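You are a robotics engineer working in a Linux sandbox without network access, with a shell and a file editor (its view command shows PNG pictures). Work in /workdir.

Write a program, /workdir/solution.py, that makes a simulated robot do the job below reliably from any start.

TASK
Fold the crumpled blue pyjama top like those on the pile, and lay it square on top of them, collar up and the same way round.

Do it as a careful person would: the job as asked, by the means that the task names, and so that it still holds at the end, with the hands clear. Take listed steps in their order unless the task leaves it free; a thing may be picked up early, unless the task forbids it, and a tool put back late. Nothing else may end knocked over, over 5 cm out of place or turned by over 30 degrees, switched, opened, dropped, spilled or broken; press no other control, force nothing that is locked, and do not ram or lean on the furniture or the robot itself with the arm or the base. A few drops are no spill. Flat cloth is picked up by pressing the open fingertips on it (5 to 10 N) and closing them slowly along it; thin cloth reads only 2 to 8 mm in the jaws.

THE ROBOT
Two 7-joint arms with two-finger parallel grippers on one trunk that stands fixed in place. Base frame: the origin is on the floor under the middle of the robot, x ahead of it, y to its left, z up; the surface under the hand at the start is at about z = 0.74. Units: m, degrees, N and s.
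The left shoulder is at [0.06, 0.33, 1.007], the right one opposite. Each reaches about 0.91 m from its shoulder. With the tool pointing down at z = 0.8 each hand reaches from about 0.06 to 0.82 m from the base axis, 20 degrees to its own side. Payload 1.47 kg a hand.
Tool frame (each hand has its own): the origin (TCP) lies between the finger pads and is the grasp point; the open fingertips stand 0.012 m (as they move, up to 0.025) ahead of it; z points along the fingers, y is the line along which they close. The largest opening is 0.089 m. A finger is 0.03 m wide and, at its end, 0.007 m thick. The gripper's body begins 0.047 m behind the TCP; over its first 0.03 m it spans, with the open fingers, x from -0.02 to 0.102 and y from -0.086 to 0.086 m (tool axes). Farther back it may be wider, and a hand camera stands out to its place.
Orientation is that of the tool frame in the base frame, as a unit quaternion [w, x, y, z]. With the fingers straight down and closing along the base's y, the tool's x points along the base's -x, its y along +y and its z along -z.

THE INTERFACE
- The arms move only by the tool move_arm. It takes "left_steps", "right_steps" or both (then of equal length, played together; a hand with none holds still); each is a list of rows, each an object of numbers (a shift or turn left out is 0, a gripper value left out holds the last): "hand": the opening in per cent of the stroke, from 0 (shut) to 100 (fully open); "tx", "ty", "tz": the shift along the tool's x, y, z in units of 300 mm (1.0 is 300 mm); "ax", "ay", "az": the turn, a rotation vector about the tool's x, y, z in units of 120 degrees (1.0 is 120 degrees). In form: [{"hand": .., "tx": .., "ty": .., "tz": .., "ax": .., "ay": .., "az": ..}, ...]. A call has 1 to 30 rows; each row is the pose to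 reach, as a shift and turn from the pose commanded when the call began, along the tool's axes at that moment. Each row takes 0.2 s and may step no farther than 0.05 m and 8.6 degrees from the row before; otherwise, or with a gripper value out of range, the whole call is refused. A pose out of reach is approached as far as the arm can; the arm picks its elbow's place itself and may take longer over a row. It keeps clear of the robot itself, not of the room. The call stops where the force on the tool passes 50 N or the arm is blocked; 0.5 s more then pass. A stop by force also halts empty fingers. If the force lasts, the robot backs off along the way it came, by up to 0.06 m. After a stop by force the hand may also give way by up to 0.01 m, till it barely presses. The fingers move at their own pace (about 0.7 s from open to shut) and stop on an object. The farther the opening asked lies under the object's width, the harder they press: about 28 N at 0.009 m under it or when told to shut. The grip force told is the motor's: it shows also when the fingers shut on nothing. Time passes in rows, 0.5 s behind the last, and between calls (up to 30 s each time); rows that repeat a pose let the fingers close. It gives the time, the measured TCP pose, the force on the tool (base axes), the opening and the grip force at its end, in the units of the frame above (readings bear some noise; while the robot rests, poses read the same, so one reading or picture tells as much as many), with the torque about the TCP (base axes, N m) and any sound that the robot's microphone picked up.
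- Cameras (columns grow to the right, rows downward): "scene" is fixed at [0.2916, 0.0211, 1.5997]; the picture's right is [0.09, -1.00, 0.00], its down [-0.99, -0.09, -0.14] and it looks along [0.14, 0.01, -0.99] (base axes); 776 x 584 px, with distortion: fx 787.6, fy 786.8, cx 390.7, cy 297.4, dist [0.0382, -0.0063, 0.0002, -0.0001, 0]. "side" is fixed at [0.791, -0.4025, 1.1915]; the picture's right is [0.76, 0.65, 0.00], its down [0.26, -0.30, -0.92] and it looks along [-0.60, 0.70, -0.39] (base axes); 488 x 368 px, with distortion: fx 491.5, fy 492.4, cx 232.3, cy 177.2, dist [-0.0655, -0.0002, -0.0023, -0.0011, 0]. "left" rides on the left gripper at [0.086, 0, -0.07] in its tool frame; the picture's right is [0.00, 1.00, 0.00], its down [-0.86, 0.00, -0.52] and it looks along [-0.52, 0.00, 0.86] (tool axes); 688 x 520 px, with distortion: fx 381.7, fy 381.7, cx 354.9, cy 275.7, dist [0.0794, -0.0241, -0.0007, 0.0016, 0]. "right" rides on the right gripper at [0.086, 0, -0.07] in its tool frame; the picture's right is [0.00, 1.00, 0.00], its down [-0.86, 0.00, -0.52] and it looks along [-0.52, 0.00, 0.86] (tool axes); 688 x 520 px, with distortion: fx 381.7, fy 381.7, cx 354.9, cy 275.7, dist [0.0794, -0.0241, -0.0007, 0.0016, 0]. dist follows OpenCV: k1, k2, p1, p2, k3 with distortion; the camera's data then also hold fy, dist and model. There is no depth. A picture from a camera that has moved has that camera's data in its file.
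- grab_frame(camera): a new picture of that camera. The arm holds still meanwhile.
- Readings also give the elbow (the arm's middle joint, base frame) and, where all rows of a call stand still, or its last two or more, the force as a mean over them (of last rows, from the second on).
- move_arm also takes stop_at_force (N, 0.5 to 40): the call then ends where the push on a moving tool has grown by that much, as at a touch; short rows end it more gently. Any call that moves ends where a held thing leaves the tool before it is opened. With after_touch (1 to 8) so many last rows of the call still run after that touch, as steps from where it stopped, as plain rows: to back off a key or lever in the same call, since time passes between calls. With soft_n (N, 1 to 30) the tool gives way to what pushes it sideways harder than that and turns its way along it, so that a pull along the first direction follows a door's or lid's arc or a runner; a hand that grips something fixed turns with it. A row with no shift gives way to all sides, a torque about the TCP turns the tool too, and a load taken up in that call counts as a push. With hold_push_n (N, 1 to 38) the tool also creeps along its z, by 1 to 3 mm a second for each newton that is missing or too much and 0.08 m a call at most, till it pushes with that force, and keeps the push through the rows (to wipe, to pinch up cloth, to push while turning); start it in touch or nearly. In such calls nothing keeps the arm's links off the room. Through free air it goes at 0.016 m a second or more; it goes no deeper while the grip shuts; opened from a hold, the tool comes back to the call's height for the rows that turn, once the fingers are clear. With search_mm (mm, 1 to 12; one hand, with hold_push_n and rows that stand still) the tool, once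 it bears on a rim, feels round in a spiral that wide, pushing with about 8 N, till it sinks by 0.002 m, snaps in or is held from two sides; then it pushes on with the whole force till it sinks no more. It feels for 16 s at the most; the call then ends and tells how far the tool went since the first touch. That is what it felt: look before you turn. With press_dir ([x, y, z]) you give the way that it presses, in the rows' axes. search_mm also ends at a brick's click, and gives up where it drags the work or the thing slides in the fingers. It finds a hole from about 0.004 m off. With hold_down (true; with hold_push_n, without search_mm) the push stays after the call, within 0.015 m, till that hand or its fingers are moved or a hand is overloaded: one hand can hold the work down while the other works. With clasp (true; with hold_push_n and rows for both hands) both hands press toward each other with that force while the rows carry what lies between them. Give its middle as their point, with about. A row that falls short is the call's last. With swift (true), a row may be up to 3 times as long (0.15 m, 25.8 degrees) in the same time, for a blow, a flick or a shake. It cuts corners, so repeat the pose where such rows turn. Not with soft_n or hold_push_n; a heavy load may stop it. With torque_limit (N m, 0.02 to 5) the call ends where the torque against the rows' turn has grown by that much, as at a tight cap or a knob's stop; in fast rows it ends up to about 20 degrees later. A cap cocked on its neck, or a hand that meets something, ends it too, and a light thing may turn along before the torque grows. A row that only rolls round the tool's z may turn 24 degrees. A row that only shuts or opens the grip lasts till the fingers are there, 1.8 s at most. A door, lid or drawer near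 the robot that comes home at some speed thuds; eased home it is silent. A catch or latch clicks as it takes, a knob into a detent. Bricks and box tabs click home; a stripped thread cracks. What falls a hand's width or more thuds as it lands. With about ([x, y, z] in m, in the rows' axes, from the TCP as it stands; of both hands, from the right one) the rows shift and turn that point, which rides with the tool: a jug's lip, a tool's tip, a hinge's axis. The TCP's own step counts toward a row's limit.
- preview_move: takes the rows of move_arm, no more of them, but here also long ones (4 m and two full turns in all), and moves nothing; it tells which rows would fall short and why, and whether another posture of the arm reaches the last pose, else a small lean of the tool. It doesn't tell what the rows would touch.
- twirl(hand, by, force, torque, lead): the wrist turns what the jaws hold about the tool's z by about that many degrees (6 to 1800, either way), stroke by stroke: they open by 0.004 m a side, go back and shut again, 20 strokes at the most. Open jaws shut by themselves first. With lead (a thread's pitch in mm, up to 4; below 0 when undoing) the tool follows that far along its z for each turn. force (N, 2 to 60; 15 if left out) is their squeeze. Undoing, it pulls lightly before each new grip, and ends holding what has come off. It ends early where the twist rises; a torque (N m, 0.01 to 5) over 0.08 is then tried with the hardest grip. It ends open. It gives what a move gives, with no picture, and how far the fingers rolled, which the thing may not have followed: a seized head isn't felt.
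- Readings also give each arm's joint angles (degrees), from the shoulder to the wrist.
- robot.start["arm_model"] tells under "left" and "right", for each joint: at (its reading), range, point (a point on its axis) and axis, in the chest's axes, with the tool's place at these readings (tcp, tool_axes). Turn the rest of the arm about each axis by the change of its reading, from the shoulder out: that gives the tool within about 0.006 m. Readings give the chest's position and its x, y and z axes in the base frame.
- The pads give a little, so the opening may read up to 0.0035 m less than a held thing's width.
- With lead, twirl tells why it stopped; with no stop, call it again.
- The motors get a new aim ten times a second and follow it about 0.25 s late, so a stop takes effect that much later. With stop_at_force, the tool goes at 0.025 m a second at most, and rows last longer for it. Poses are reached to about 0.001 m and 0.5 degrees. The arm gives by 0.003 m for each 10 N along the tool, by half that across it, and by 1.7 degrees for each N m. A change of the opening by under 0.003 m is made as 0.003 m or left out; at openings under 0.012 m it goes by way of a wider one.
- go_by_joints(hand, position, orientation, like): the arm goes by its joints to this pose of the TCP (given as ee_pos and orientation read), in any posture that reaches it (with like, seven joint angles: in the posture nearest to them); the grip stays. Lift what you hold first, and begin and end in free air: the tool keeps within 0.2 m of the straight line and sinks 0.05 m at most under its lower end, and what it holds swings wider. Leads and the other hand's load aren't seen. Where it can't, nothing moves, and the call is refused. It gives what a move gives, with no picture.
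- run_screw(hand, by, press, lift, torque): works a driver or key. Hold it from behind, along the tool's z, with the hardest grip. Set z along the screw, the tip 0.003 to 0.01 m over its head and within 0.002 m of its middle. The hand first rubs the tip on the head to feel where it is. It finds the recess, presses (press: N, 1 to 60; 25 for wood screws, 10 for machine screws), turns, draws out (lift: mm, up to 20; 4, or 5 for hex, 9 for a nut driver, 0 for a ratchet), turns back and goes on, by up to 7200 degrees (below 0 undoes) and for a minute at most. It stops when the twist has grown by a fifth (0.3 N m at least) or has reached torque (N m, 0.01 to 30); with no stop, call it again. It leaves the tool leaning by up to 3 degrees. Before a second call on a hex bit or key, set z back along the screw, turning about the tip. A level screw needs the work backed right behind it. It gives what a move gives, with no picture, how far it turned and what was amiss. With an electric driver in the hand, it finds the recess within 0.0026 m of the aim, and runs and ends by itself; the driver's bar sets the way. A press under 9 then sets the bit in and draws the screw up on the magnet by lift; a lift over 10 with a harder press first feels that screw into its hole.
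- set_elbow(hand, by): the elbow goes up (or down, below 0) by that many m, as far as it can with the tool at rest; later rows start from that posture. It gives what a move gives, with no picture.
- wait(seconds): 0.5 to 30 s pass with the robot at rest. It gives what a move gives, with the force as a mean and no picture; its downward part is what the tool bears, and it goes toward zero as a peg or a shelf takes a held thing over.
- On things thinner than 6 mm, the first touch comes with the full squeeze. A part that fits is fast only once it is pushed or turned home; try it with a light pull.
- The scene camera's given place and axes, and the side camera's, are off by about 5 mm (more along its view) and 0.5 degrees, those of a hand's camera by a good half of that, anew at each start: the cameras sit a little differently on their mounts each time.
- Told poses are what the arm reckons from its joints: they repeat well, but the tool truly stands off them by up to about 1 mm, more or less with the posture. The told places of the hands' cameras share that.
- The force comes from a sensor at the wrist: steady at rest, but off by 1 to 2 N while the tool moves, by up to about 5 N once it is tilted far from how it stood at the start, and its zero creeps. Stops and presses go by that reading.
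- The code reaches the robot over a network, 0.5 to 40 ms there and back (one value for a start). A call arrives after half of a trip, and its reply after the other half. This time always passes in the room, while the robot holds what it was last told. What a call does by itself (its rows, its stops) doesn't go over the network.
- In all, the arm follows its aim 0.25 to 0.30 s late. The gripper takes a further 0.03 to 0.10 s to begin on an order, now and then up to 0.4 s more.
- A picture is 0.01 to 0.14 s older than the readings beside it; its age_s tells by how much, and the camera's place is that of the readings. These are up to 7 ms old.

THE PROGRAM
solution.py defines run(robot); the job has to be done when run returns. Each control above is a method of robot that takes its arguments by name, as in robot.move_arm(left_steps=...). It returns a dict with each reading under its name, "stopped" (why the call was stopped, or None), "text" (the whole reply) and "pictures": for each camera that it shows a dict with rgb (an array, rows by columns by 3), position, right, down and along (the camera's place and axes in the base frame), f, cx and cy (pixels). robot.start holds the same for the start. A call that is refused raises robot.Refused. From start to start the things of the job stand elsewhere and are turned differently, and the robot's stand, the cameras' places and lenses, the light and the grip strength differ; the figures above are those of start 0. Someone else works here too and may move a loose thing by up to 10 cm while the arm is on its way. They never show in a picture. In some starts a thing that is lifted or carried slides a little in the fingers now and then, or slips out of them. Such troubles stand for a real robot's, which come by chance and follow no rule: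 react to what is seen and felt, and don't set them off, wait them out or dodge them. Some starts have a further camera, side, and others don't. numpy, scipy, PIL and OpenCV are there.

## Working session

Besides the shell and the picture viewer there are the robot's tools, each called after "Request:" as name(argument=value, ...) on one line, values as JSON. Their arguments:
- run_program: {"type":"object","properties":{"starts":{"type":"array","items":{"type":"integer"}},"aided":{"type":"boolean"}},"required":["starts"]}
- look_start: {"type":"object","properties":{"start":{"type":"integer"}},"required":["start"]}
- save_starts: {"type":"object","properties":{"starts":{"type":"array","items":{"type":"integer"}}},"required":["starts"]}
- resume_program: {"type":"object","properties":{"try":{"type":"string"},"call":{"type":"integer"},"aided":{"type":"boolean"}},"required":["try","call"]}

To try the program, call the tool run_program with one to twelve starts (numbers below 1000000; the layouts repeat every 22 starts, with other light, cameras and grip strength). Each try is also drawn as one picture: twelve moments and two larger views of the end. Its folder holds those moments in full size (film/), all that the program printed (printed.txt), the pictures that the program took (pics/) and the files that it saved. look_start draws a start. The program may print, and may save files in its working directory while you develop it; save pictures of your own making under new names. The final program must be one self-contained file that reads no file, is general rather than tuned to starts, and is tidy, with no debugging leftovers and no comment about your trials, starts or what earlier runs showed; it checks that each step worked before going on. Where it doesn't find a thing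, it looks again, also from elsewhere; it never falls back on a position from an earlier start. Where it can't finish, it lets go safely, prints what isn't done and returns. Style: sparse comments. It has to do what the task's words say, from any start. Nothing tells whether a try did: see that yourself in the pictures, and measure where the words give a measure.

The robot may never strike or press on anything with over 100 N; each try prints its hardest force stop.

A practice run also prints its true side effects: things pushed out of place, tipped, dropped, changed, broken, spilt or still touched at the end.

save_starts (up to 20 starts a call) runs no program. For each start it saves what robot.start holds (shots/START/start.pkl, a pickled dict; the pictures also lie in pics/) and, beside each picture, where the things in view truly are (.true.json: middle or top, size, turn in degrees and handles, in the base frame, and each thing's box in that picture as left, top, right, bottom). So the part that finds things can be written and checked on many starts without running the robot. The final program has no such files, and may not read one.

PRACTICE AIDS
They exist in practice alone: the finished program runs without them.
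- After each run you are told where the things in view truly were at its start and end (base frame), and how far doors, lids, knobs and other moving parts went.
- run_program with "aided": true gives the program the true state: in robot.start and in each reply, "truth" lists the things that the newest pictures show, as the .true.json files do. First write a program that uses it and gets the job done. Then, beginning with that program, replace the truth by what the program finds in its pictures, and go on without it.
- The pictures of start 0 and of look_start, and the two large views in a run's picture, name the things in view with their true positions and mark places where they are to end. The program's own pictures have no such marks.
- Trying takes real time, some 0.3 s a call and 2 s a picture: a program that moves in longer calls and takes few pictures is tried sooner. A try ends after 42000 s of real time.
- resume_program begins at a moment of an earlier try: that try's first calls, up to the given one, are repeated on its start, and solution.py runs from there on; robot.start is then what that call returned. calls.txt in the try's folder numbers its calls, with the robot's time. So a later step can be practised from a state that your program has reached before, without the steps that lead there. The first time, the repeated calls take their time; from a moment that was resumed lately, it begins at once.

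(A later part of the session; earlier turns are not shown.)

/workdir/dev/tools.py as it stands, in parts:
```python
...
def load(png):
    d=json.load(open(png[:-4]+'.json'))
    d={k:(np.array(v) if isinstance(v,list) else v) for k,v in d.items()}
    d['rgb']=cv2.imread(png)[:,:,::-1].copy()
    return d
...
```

```bash
cd /workdir; cat dev/r3.py dev/rs.py dev/debug.py dev/x3.py dev/ids0.py dev/plansim.py dev/ed.py
```

```text
def two_hand_flip(job, bundle, centre, axis, robot, flip=True):
    arms, bench, hands = job.arms, job.bench, job.hands
    half = bundle.width / 2 - 0.022
    spots = [Spot(bundle.place(0.006 - bundle.length / 2, s * half), bundle.axis, bundle.axis, care=2, thickness=0.012, opening=0.05, roll=24) for s in (1, -1)]
    places = [centre + (FOLD_GRIP - bundle.length / 2) * axis + (-s if flip else s) * half * across(axis) for s in (1, -1)]
    turn = wrap(heading(places[0] - places[1]) - heading(spots[0].point - spots[1].point))
    plans = [hands.plan_move(dict(zip(hs, spots)), dict(zip(hs, places)), turn, -axis, dict.fromkeys(HANDS, bundle.length - 0.03)) for hs in (HANDS, HANDS[::-1])]
    plan = min(filter(None, plans), key=lambda p: p.cost)
    _planned(hands, plan)
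    hands.pinch(plan.spots, plan.poses)
    arms.move({h: k[:2] for h, k in plan.keys.items()})
    snap(robot, 'up', 'side', 'scene', 'left', 'right')
    arms.move({h: k[2:] for h, k in plan.keys.items()})
    snap(robot, 'top', 'side', 'scene')
    arms.move({h: [e] for h, e in plan.ends.items()})
    hands.release(plan.onward)
    bench.middle = centre


def side_drag(job, bundle, robot, lift=0.085):
    arms, bench, hands, hand = job.arms, job.bench, job.hands, 'right'
    inward = across(bundle.axis) * np.sign(across(bundle.axis)[1])
    spot = Spot(bundle.centre + (0.006 - bundle.width / 2) * inward, inward, inward, care=5, thickness=0.012, opening=0.05, roll=24)
    yaw = heading(inward) - 90
    hands.pinch({hand: spot}, {hand: np.r_[spot.point, bench.height + 0.01, yaw, 12 * inward]})
    p = arms.pose(hand)
    left = across(bench.pile.axis)
    place = bench.pile.centre + (FOLD_GRIP - bundle.width / 2) * left
    y2 = heading(left) - 90
    at = lambda d, z, roll: np.r_[place + d * left, bench.height + z, y2, roll * left]
    for keys in ([np.r_[p[:2] + 0.015 * inward, bench.height + lift, yaw, 20 * inward]], [at(0.13, lift + 0.015, 20)], [at(0.03, lift + 0.01, 25)], [at(0.0, 0.068, 30)]):
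        arms.move({hand: keys})
        snap(robot, 'drag', hand, 'scene')
    hands.release(-left)


def experiment(robot):
    job, axis = resumed(robot, '011_start0')
    arms, bench, hands = job.arms, job.bench, job.hands
    bundle = Box(bench.look(0.014), axis)
    two_hand_flip(job, bundle, bench.pile.place(0, 0.26), -bench.pile.axis, robot)
    bundle = Box(bench.look(0.014), -bench.pile.axis)
    note('FLIPPED at call', robot.calls)
    bench.close_views(bundle.centre, 0.755)
    side_drag(job, bundle, robot)
    job.place_fault(bench.look_on_pile())


KNOWN = {'011_start0': (0.247, 0.74, 0.7802, (0.448, -0.315), (0.609, 0.064), 19.5),
         '011_start1': (0.355, 0.7395, 0.7807, (0.55, -0.067), (0.574, 0.287), 76.8),
         '011_start3': (0.199, 0.7398, 0.7808, (0.405, -0.361), (0.561, 0.113), 30.1),
         '011_start4': (0.349, 0.7392, 0.78, (0.547, -0.318), (0.706, 0.067), -15.0),
         '011_start12': (0.505, 0.7399, 0.78, (0.706, -0.142), (0.688, 0.134), 83.2)}


def resumed(robot, name):
    job = Job(robot)
    b = job.bench
    b.edge, b.height, b.pile_height, pile, middle, axis = KNOWN[name]
    b.sides = np.array([pile[1] - 0.275, pile[1] + 1.025])
    b.surface = ((MAP_X < b.edge + 0.52)[:, None] & (MAP_Y > b.sides[0]) & (MAP_Y < b.sides[1]))
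    b.surface = (MAP_X < b.edge + 0.7)[:, None] & (MAP_Y > b.sides[0]) & (MAP_Y < b.sides[1])
    b.roomy = signed_distance(b.surface)
    b.middle = np.array(middle)
    b.measure_pile(np.array(pile))
    return job, way(axis)


def peek(arms, hand, target, bearing, distance=0.33, tilt=62):
    """Pose from which the hand's camera, standing at that bearing from the target, looks at it."""
    cam = np.r_[target[:2] + way(bearing) * distance * math.sin(math.radians(tilt)), target[2] + distance * math.cos(math.radians(tilt))]
    yaw = arms.bearing(hand, cam) + wrap(bearing - arms.bearing(hand, cam))
    pose = np.r_[cam, yaw, -way(bearing) * (tilt - 31 + 10)]
    pose[:3] -= tool_axes(pose)[0] @ HAND_CAMERA
    return pose


def snap(robot, tag, *cams):
    for cam in cams:
        try:
            robot.grab_frame(camera=cam)
        except Exception:
            pass
    note('PICS', tag, robot.calls)


# ================================================================ development only
import time as _time
import traceback as _traceback
_T0 = _time.time()
_LAST = {'n': 0, 'truth': {}, 'dir': '.'}


def note(*a):
    with open(_LAST['dir'] + '/log.txt', 'a') as f:
        print(*a, file=f)


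def r3(v, n=3):
    return np.round(np.asarray(v, float), n).tolist()


class Spy:
    def __init__(self, robot):
        self.r, self.start, self.Refused, self.calls, self.t = robot, robot.start, robot.Refused, 0, 0
        self.keep(robot.start)

    def keep(self, s):
        for t in s.get('truth') or []:
            _LAST['truth'][t['name']] = t

    def __getattr__(self, name):
        def call(**kw):
            try:
                s = getattr(self.r, name)(**kw)
            except self.Refused as e:
                note('   REFUSED', name, e)
                raise
            self.calls += 1
            self.keep(s)
            self.t = s.get('time_s', self.t)
            if name != 'grab_frame':
                hs = [h for h in HANDS if h + '_steps' in kw or kw.get('hand') == h]
                n = len(kw.get(hs[0] + '_steps', []))
                note(f"   #{self.calls} {self.t:.1f}s r{_time.time() - _T0:.0f} {name[:4]}{n}", *(
                    f"{h[0].upper()} {r3(s[h + '_ee_pos'])} F{r3(s[h + '_ft_force'], 1)} g{s[h + '_finger_gap'] * 1000:.1f} q{[int(v) for v in s[h + '_joint angles']]}" for h in hs),
                    'STOP ' + s['stopped'] if s['stopped'] else '')
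                extra = [l[:160] for l in s['text'].split('\n') if l and not l.startswith(('left_', 'right_', 'chest', 'time_s', 'left joints', 'right joints', 'truth', 'stopped', 'stops so far'))]
                if extra:
                    note('      ', extra)
            return s
        return call


def truth_blue():
    return _LAST['truth'].get('blue pyjama top')


def colour(view):
    return np.dstack([view.layer(lambda c: c[..., k].astype(np.float32)) for k in (2, 1, 0)]).astype(np.uint8)


def save_map(im, tag, centre=None):
    _LAST['n'] += 1
    if centre is not None:
        c = int(np.clip(to_cells(centre)[0], 230, im.shape[1] - 230))
        im = im[10:450, c - 230:c + 230]
    cv2.imwrite(f"{_LAST['dir']}/m{_LAST['n']:02d}_{tag}.png", im[::-1, ::-1])


def spy_on(cls, name, after=None, before=None):
    inner = getattr(cls, name)

    def outer(self, *a, **kw):
        if before:
            before(self, *a, **kw)
        out = inner(self, *a, **kw)
        if after:
            after(self, out, *a, **kw)
        return out
    setattr(cls, name, outer)


def _found(self, out, pictures, measure, z, name):
    view, blob = out
    _LAST['view'], _LAST['blob'] = view, blob
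    t = truth_blue()
    note(f'FOUND {name} pics {len(view.pictures)} z {z:.3f} area {blob.area:.4f} centre', r3(blob.centre), 'long', r3(length(np.diff(blob.ends(), axis=0))))
    im = colour(view)
    _LAST['im'] = im.copy()
    if t and name != 'pile':
        note('   truth', {k: v for k, v in t.items() if k not in ('name', 'box')})
    save_map(im, name[:4], blob.centre)
    np.savez_compressed(f"{_LAST['dir']}/m{_LAST['n']:02d}.npz", mask=blob.mask)


def _fitted(self, out, blob, guess, errors):
    note(f'FIT n{len(errors)} motif {blob.motif is not None} err {self.error:.2f} worst {self.worst:.3f} centre', r3(self.centre), f'turn {self.turn:.1f} crease {heading(self.normal):.0f} offset {self.offset:.3f}')
    _LAST['fit'] = self


def _boxed(self, out, blob, axis):
    note(f'BOX centre {r3(self.centre)} axis {heading(self.axis):.1f} w {self.width:.3f} l {self.length:.3f} fill {self.fill:.2f} spill {self.spill:.3f}')


def short(poses):
    return ' '.join(f"{h[0].upper()}({p[0]:.3f},{p[1]:.3f} {p[3]:.0f} {p[4]:.0f},{p[5]:.0f})" for h, p in sorted(poses.items()))


def _planned(self, plan, *a, **kw):
    note('ACT cost', round(float(plan.cost), 1), _LAST.pop('kind', ''), short(plan.poses), '->', short(plan.ends or {h: k[-1] for h, k in plan.keys.items()}), f'on {heading(plan.onward):.0f} keys {len(next(iter(plan.keys.values())))} r{_time.time() - _T0:.0f}')
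    im = _LAST['im'].copy()
    fit = _LAST.pop('fit', None)
    if fit:
        cv2.polylines(im, [np.int32(to_cells(fit.place(resample(PATTERN, 0.004))))], True, (0, 255, 255), 1)
    for h, p in plan.poses.items():
        col = (0, 0, 255) if h == 'left' else (0, 255, 0)
        for s in (1, -1):
            f = p[:2] + s * across(way(p[3])) * plan.spots[h].opening / 2
            cv2.polylines(im, [np.int32(to_cells([f - 0.015 * way(p[3]), f + 0.015 * way(p[3])]))], False, col, 2)
        path = [p] + list(plan.keys[h]) + ([plan.ends[h]] if plan.ends else [])
        cv2.polylines(im, [np.int32(to_cells(np.array(path)[:, :2]))], False, col, 1)
    save_map(im, 'act', _LAST['blob'].centre)


def _surveyed(self, out):
    note('SURVEY edge', r3(self.edge), 'height', r3(self.height, 4), 'pile', r3(self.pile_height, 4), _LAST['truth'].get('folded green pyjama top'))
    save_map(np.uint8(self.clear < 0) * 200, 'clear')


spy_on(Bench, 'find', _found)
spy_on(Bench, 'survey', _surveyed)
spy_on(Fit, '__init__', _fitted)
spy_on(Box, '__init__', _boxed)
spy_on(Hands, 'lay', before=_planned)
spy_on(Hands, 'fold', before=_planned)
spy_on(Spreader, 'untangle', lambda self, out, o, blob: _LAST.pop('fit', None))
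spy_on(Spreader, 'next_move', lambda self, out, *a: _LAST.update(kind=out[0] if isinstance(out[0], str) else '+'.join(k + str(s) for k, s in out[0])))
spy_on(Spreader, 'plan_hold', lambda self, out, o, fit, names: note('   hold', names, 'front', round(float(fit.front_chance()), 2), out and round(float(out.cost), 1), 'flaws', [_LAST.get('flaws', {}).get(n) for n in names]))
spy_on(Job, 'foldable', lambda self, out, fit: note('READY foldable', out, 'rough', r3(roughness(fit), 1), 'corners', r3(fit.missing([c for c, _ in CORNERS.values()])), 'neck', r3(fit.missing(NECK_RIM).max()), 'hem', r3(fit.missing(HEM_RIM).max())))
spy_on(Hands, 'set_down', before=lambda self: note('SET DOWN', _traceback.format_exc().strip().split('\n')[-1]))
spy_on(Job, 'shape_fault', lambda self, out, b: note('   shape fault', r3(out, 2)))
spy_on(Job, 'place_fault', lambda self, out, t: note('   place fault', r3(out, 2), 'off', r3(self.bench.pile.own(t.centre)), r3(wrap(heading(t.axis) - heading(self.bench.pile.axis)), 1),
       'out', r3((abs(self.bench.pile.own(t.blob.outline)) - self.size() / 2).max(0)), 'in', r3((self.size() / 2 - abs(self.bench.pile.own(t.corners()))).max(0)),
       'motif', t.blob.motif is not None and r3(t.own(t.blob.motif) - [t.length / 2 - COLLAR_LINE + MOTIF[1], 0])))
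spy_on(Spreader, 'corner_spot', lambda self, out, fit, name, up: _LAST.setdefault('flaws', {}).update({name: round(float(out[2]), 1)}))
_run = run


def run(robot):
    spy = Spy(robot)
    try:
        (experiment if 'experiment' in globals() else _run)(spy)
    except Exception:
        note(_traceback.format_exc())
        print('crash', _traceback.format_exc().strip().split('\n')[-1])
    note('END', spy.t, truth_blue())


CAP = 7000


def _timed(self, *a, **kw):
    if _time.time() - _T0 > CAP:
        raise GiveUp('time')


spy_on(Hands, 'pinch', before=_timed)
spy_on(Hands, 'release', before=lambda self, *a: extra_pictures(self.arms.robot, 'before release'))
spy_on(Hands, 'stretch', after=lambda self, out, ends: extra_pictures(self.arms.robot, 'hang'))
spy_on(Job, 'fold_sides', before=lambda self, fit: (note('FLAT at call', self.arms.robot.calls), extra_pictures(self.arms.robot, 'flat')))
spy_on(Job, 'fold_in_half', before=lambda self, strip: (note('STRIP at call', self.arms.robot.calls), extra_pictures(self.arms.robot, 'strip')))
spy_on(Job, 'stack', before=lambda self, b: (note('BUNDLE at call', self.arms.robot.calls), extra_pictures(self.arms.robot, 'bundle')),
       after=lambda self, out, b: note('DONE'))
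spy_on(Bench, 'look_on_pile', after=lambda self, out: extra_pictures(self.robot, 'placed'))
IDS = {0: [0.4225, 0.1883, 1.0206, 0.4502, -0.109, 1.0499], 1: [0.3961, 0.504, 1.0573, 0.4598, 0.0497, 1.0126], 2: [0.4297, 0.1716, 1.0031, 0.4346, -0.1586, 1.0547], 3: [0.3535, 0.1693, 1.0951, 0.417, -0.2003, 1.0191], 4: [0.4016, 0.2297, 1.0579, 0.4288, -0.1746, 1.0075], 5: [0.4942, 0.3484, 1.0389, 0.5076, -0.0801, 1.0699], 6: [0.4297, 0.1718, 1.0664, 0.437, -0.1528, 1.0504], 7: [0.4995, 0.3356, 1.038, 0.3798, -0.0951, 1.0774], 8: [0.3621, 0.149, 1.1041, 0.3706, -0.1266, 1.0788], 9: [0.4625, 0.0142, 1.03, 0.4624, -0.4758, 1.0638], 10: [0.438, 0.1501, 1.0392, 0.3685, -0.1324, 1.094], 11: [0.4429, 0.4631, 1.021, 0.4627, -0.0112, 1.0071], 12: [0.4277, 0.3156, 1.0277, 0.4626, -0.0128, 0.9974], 13: [0.3691, 0.131, 1.103, 0.427, -0.1787, 1.0052], 14: [0.3783, 0.389, 1.103, 0.4602, -0.0511, 1.0142], 15: [0.4508, 0.1059, 1.0497, 0.4154, -0.2039, 1.0259], 16: [0.4418, 0.1381, 0.9988, 0.4192, -0.1964, 1.0529], 17: [0.4517, 0.2055, 1.0487, 0.4349, -0.1598, 1.0611], 18: [0.4552, 0.2459, 1.0891, 0.4293, -0.1734, 1.0213], 19: [0.4985, 0.3385, 1.0231, 0.3862, -0.0641, 1.0611], 20: [0.4627, -0.0057, 1.0746, 0.4799, -0.4234, 1.0826], 21: [0.5158, -0.0253, 0.9968, 0.3598, -0.4128, 1.0915]}


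def start_id(s):
    v = np.array(list(s['left_ee_pos']) + list(s['right_ee_pos']))
    return min(IDS, key=lambda i: np.linalg.norm(v - IDS[i]))


def extra_pictures(robot, tag=''):
    for cam in ('scene', 'side'):
        if cam in robot.start['pictures'] and type(robot.r).__name__ != 'Mock':
            robot.grab_frame(camera=cam)
    note('PICS', tag, robot.calls)
"""Planner-only run: ideal outcomes of each hold, exact plans for every step."""
import sys,pickle,time,json,os
os.environ['OMP_NUM_THREADS']='1';os.environ['OPENBLAS_NUM_THREADS']='1'
sys.path.insert(0,'/tmp')
from lib import *
cv2.setNumThreads(1)
PILES=[(.45,-.315),(.55,-.065),(.5,-.365),(.4,-.365),(.55,-.315),(.55,-.265),(.5,-.365),(.6,-.215),(.5,-.365),(.6,-.665),(.4,-.365),(.6,-.065),(.7,-.115),(.4,-.365),(.6,-.115),(.55,-.415),(.6,-.365),(.55,-.315),(.55,-.315),(.5,-.265),(.45,-.515),(.55,-.615)]
X,Y=np.meshgrid(MAP_X,MAP_Y,indexing='ij'); P=np.stack([X,Y],-1)
class R:
    start=pickle.load(open('/workdir/shots/0/start.pkl','rb'))
def poly(p):
    m=np.zeros(X.shape,np.uint8); cv2.fillPoly(m,[np.int32(np.round(to_cells(p)*16))],1,shift=4); return m>0
def make(k):
    job=Job(R); b=job.bench; px,py=PILES[k]
    b.edge=px-0.197; b.pile_height=0.781; b.sides=(py-0.275,min(py+1.025,0.8))
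    b.surface=(X<b.edge+0.7)&(Y>b.sides[0])&(Y<b.sides[1])&~((X>b.edge+0.5)&(Y>py+0.68))|(X<b.edge+0.02)
    b.roomy=signed_distance(b.surface)
    for h,s in zip(HANDS,b.sides[::-1]): job.arms.elbow_room[h]=max(ELBOW_ROOM,SIDE[h]*(s-job.arms.shoulder[h][1]))
    m=(abs(X-px)<0.106)&(abs(Y-py)<0.087); b.note_pile(m); b.pile=Box(Blob(m,b.edge),way(0))
    return job
def blob_of(job,c,t,front,kind,tuck=0.045):
    own=turned(P-c,-t); d=pattern_distance(own)<0
    if kind=='C': d=(d|(pattern_distance(mirrored(own,way(90),0.1))<0))&(own[...,1]<0.1)
    if kind=='H': d&=abs(own[...,0])+0.15*(own[...,1]-0.113)<0.241-tuck
    b=Blob(d&(X>job.bench.edge),job.bench.edge)
    if front and kind!='C': b.motif=c+turned(MOTIF,t)
    return b
def pose_after(job,plan,hang,c0):
    t=[heading(plan.onward)-heading(h.upward) for h in (hang,hang.flipped())]
    return t
def r(v): return np.round(v,2).tolist()
def folds(job,c,t,say):
    b=blob_of(job,c,t,False,'S'); fit=Fit.flat(b); hw=(job.size()[1]+TAPER)/2; out=[]
    for side in (1,-1):
        origin,upper=fit.place(np.c_[side*hw,[HEM_LINE,COLLAR_LINE]]); normal=-side*across(unit(upper-origin))
        spots=job.flap_spots(fit,origin,normal,0.02); p=job.hands.plan_fold(spots,origin+SIDE_BULGE*normal,normal,0.015)
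        out.append(f'side {p.cost:.1f}' if p and p.cost<10 else 'side ONE '+str([q and round(q.cost,1) for q in (job.hands.plan_fold([s],origin,normal,0.015) for s in spots)]))
    ax=way(fit.turn+90); crease=fit.place([0,-0.002]); p=job.plan_half(fit.place([0,HEM_LINE]),ax,0.161,crease)
    if not p: return out+['NO HALF']
    k=p.keys['left']; pull=(k[0][:2]-k[1][:2])@ax if len(k)==7 else 0
    out.append(f'half {p.cost:.1f} pull {pull:.2f}')
    m=crease-pull*ax; bl=Blob(poly([m+a*ax+s*across(ax) for a,s in ((-0.007,0.09),(0.217,0.09),(0.217,-0.09),(-0.007,-0.09))]),job.bench.edge)
    try: q=job.plan_carry(Box(bl,ax),np.zeros(3)); out.append(f'carry {list(q.poses)[0]} {q.cost:.1f}')
    except Trouble: out.append('NO CARRY')
    return out
def run(k,front,noise=0.0,seed=0,say=print):
    rng=np.random.default_rng(seed); job=make(k); sp=job.spreader; b=job.bench; o=Outlook(job.arms,b,job.hands)
    c=b.workplace; strip=Blob(poly(c+turned(STRIP,60)),b.edge); p=sp.plan_pair(o,strip,strip.ends())
    t=heading(p.onward)-90; c=np.mean([e[:2] for e in p.ends.values()],0)-0.1*p.onward; kind='C'; txt=[f'L{k} f{front} C{r(c)}@{t+90:.0f}']
    job.hands.released=[e[:2] for e in p.ends.values()]
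    for n in range(8):
        c=c+rng.normal(0,0.012*noise,2); t+=rng.normal(0,3*noise)
        names,p=sp.next_move(blob_of(job,c,t,front,kind),job.foldable); sp.moves.append(names)
        if names=='fold': say(' '.join(txt),'|',*folds(job,c,t,say),flush=True); return
        if names not in HOLDS: txt.append('UNTANGLE'); break
        own={h:turned(s.point-c,-t) for h,s in p.spots.items()}; e={h:v[:2] for h,v in p.ends.items()}
        up=HOLDS[names].upward; flip=np.sign(across(up)@(own['left']-own['right']))!=np.sign(across(p.onward)@(e['left']-e['right']))
        m=np.array([-1 if flip else 1,1]); t=heading(p.onward)-heading(up*m); c=(e['left']+e['right'])/2-turned(held_points(names).mean(0)*m,t)
        front^=int(flip); kind='H' if names==HEM else 'C' if names==CUFFS else 'S'; job.hands.released=list(e.values())
        txt.append(f"-{p.cost:.0f}-> {kind}{'fu' if front else 'dn'}{r(c)}@{wrap(t+90):.0f}")
    say(' '.join(txt),'| FAILED',flush=True)
WHY=collections.Counter()
def explain():
    inner=Hands.plan_move; feas=Hands.feasible
    def fe(self,poses,keys):
        ok=feas(self,poses,keys)
        if not ok:
            over={h:shifted(p,z=0.11) for h,p in poses.items()}; rows=self.arms.trace({h:[p,*keys[h]] for h,p in poses.items()},over); n=len(next(iter(rows.values())))
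            for h,p in rows.items():
                sp,mg,_=self.arms.extension(h,p); yaw=abs(p[:,3]-self.arms.bearing(h,p))
                for name,bad in (('span',sp>=0.638),('cramp',mg<=0),('yaw',yaw>=YAW_RANGE)):
                    if bad.any(): WHY[f'{h[0]} {name} z{p[bad][0,2]:.1f}']+=1
                if not self.over_pile(p): WHY[h[0]+' pile']+=1
            idle={h:self.arms.parked(h) for h in HANDS if h not in poses}
            if self.arms.clearance({**idle,**rows})<=0.012:
                i=int(np.argmin([self.arms.clearance({**idle,**{h:p[i:i+1] for h,p in rows.items()}}) for i in range(n)])); WHY[f'clash {i/n:.1f}']+=1
        return ok
    def pm(self,spots,places,turn,drag,depths):
        WHY.clear(); p=inner(self,spots,places,turn,drag,depths)
        if WHY or p: print('     try',{h[0]:(r(s.point),r(places[h])) for h,s in spots.items()},f'turn {turn:.0f} drag {heading(drag):.0f}',p and round(float(p.cost),1),dict(WHY))
        return p
    Hands.plan_move=pm; Hands.feasible=fe
    ph=Spreader.plan_hold
    def hold(self,o,fit,names):
        p=ph(self,o,fit,names); print('  hold',names,p and round(float(p.cost),1)); return p
    Spreader.plan_hold=hold
if __name__=='__main__':
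    if os.environ.get('WHY'): explain()
    for k in map(int,sys.argv[1].split(',')):
        for front in (0,1): run(k,front,float(sys.argv[2]) if len(sys.argv)>2 else 0,int(sys.argv[3]) if len(sys.argv)>3 else 0)
def sub(f, a, b):
    s=open('/workdir/src/'+f).read(); assert s.count(a)==1,(f,a,s.count(a)); open('/workdir/src/'+f,'w').write(s.replace(a,b))
def between(f, a, b, new):
    s=open('/workdir/src/'+f).read(); i=s.index(a); j=s.index(b,i) if b else len(s); open('/workdir/src/'+f,'w').write(s[:i]+new+s[j:])
```

```bash
cd /workdir; grep -v '^   #\|PICS\|FOUND\|truth\|^FIT\|   hold\|out of reach: row' runs/011_start12/log.txt | cut -c1-220 | tail -32; python - <<'E'
import json,glob
f=sorted(glob.glob('/workdir/shots/16/*.true.json')+glob.glob('/workdir/shots/16/pics/*.true.json'))
print(f)
seen={}
for g in f:
    d=json.load(open(g))
    for t in (d if isinstance(d,list) else d.get('things',[])):
        seen[t['name']]={k:v for k,v in t.items() if k not in('box','name')}
for k,v in seen.items(): print(k,v)
E
```

```text
ACT cost 101.2 hem1+hem-1 L(0.542,0.324 82 0,0) R(0.581,0.047 97 0,0) -> L(0.912,0.245 43 41,-19) R(0.778,0.020 58 25,-2) on -30 keys 4 r1576
ACT cost 83.5 hem-1+cuff-1 L(0.526,0.079 -23 5,-2) R(0.784,0.009 -7 25,-3) -> L(0.853,0.279 -111 20,-7) R(0.792,0.029 -96 47,-19) on -7 keys 4 r2025
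READY foldable True rough 382.1 corners [0.004, 0.022, 0.016, 0.0] neck 0.037 hem 0.006
ACT cost 90.7 hem-1+cuff-1 L(0.528,0.310 70 0,0) R(0.583,-0.005 100 0,0) -> L(0.870,0.319 44 25,-5) R(0.785,0.021 74 26,2) on -17 keys 4 r2689
ACT cost 82.1 hem-1+cuff-1 L(0.527,0.350 58 0,0) R(0.574,0.069 89 0,0) -> L(0.863,0.285 32 23,-3) R(0.781,0.023 62 24,3) on -7 keys 4 r3312
READY foldable True rough 31.3 corners [0.046, 0.035, 0.036, 0.0] neck 0.008 hem 0.022
ACT cost 106.7 hem1+cuff1 L(0.892,0.298 -7 30,-4) R(0.799,-0.010 39 19,16) -> L(0.841,0.297 -9 17,-3) R(0.741,0.007 37 6,19) on -7 keys 4 r3915
READY foldable True rough 2.2 corners [0.013, 0.041, 0.001, 0.002] neck 0.006 hem 0.002
FLAT at call 149
ACT cost 0.7 fold L(0.527,0.364 73 0,0) R(0.527,0.019 88 0,0) -> L(0.623,0.356 73 -29,2) R(0.624,0.015 88 -11,3) on -2 keys 6 r4549
ACT cost 0.6  L(0.534,0.322 73 0,0) -> L(0.630,0.314 73 -27,1) on -2 keys 6 r4831
ACT cost 3.1  L(0.836,0.315 39 15,13) R(0.769,0.010 69 9,23) -> L(0.715,0.334 39 24,11) R(0.673,0.024 69 20,21) on 174 keys 6 r5162
       ['right hand out of reach, approached as far as the arm can: row 1']
BOX centre [0.666, 0.195] axis 84.5 w 0.156 l 0.434 fill 0.95 spill 0.012
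STRIP at call 193
ACT cost 25.0  L(0.607,-0.004 -171 25,4) R(0.696,-0.013 99 -7,39) -> L(0.621,0.190 -159 14,-41) R(0.719,0.174 99 13,37) on 84 keys 7 r5646
BOX centre [0.688, 0.134] axis 83.2 w 0.169 l 0.226 fill 0.94 spill 0.007
BUNDLE at call 211
BOX centre [0.706, -0.142] axis 1.9 w 0.172 l 0.213 fill 0.96 spill 0.003
   shape fault 0.56
ACT cost 0.4  R(0.676,0.028 -7 3,24) -> R(0.610,-0.146 92 20,1) on -178 keys 4 r6165
BOX centre [0.725, -0.144] axis -3.6 w 0.185 l 0.252 fill 0.83 spill 0.028
   shape fault 2.31
   place fault 3.29 off [0.019, -0.002] -5.5 out [0.029, 0.04] in [0.015, 0.012] motif [-0.023, 0.006]
   shape fault 2.31
SET DOWN <run_path>.Trouble: the top does not lie neatly on the pile
ACT cost 21.6 strip R(0.823,-0.245 29 13,7) -> R(0.527,0.276 29 24,2) on 130 keys 4 r6550
ACT cost 67.5 ends L(0.527,0.270 41 0,0) R(0.798,-0.021 34 21,14) -> L(0.830,0.450 -2 16,3) R(0.830,-0.010 -9 37,-1) on -0 keys 4 r6994
       ['right hand out of reach, approached as far as the arm can: row 1']
ACT cost 0.3 strip L(0.608,0.130 -63 0,0) -> L(0.675,-0.010 -63 4,8) on -90 keys 4 r7627
SET DOWN <run_path>.GiveUp: time
END 482.7 {'name': 'blue pyjama top', 'centre': [0.76, 0.229, 0.75], 'corners': [[0.856, 0.432, 0.756], [0.793, 0.45, 0.751], [0.578, 0.117, 0.742], [0.834, -0.011, 0.748]], 'top_z': 0.785, 'own_corners': [[0.835, -0.01,
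['/workdir/shots/16/pics/000_left.true.json', '/workdir/shots/16/pics/000_right.true.json', '/workdir/shots/16/pics/000_scene.true.json', '/workdir/shots/16/pics/000_side.true.json']
blue pyjama top {'centre': [0.576, 0.02, 0.766], 'corners': [[0.684, -0.061, 0.747], [0.598, 0.132, 0.748], [0.461, 0.044, 0.745], [0.522, -0.065, 0.771]], 'top_z': 0.813, 'own_corners': [[0.594, 0.015, 0.741], [0.555, 0.069, 0.741], [0.529, 0.102, 0.745], [0.649, -0.047, 0.741]], 'lies_open': 0.24, 'neck': [0.563, 0.134, 0.741]}
folded green pyjama top {'centre': [0.601, -0.365, 0.771], 'size': [0.189, 0.229, 0.021], 'yaw': -89.0, 'tilt': 0, 'foot_top_z': [0.761, 0.782]}
folded yellow pyjama top {'centre': [0.6, -0.374, 0.75], 'size': [0.189, 0.229, 0.021], 'yaw': -91.0, 'tilt': 0, 'foot_top_z': [0.738, 0.762]}
```

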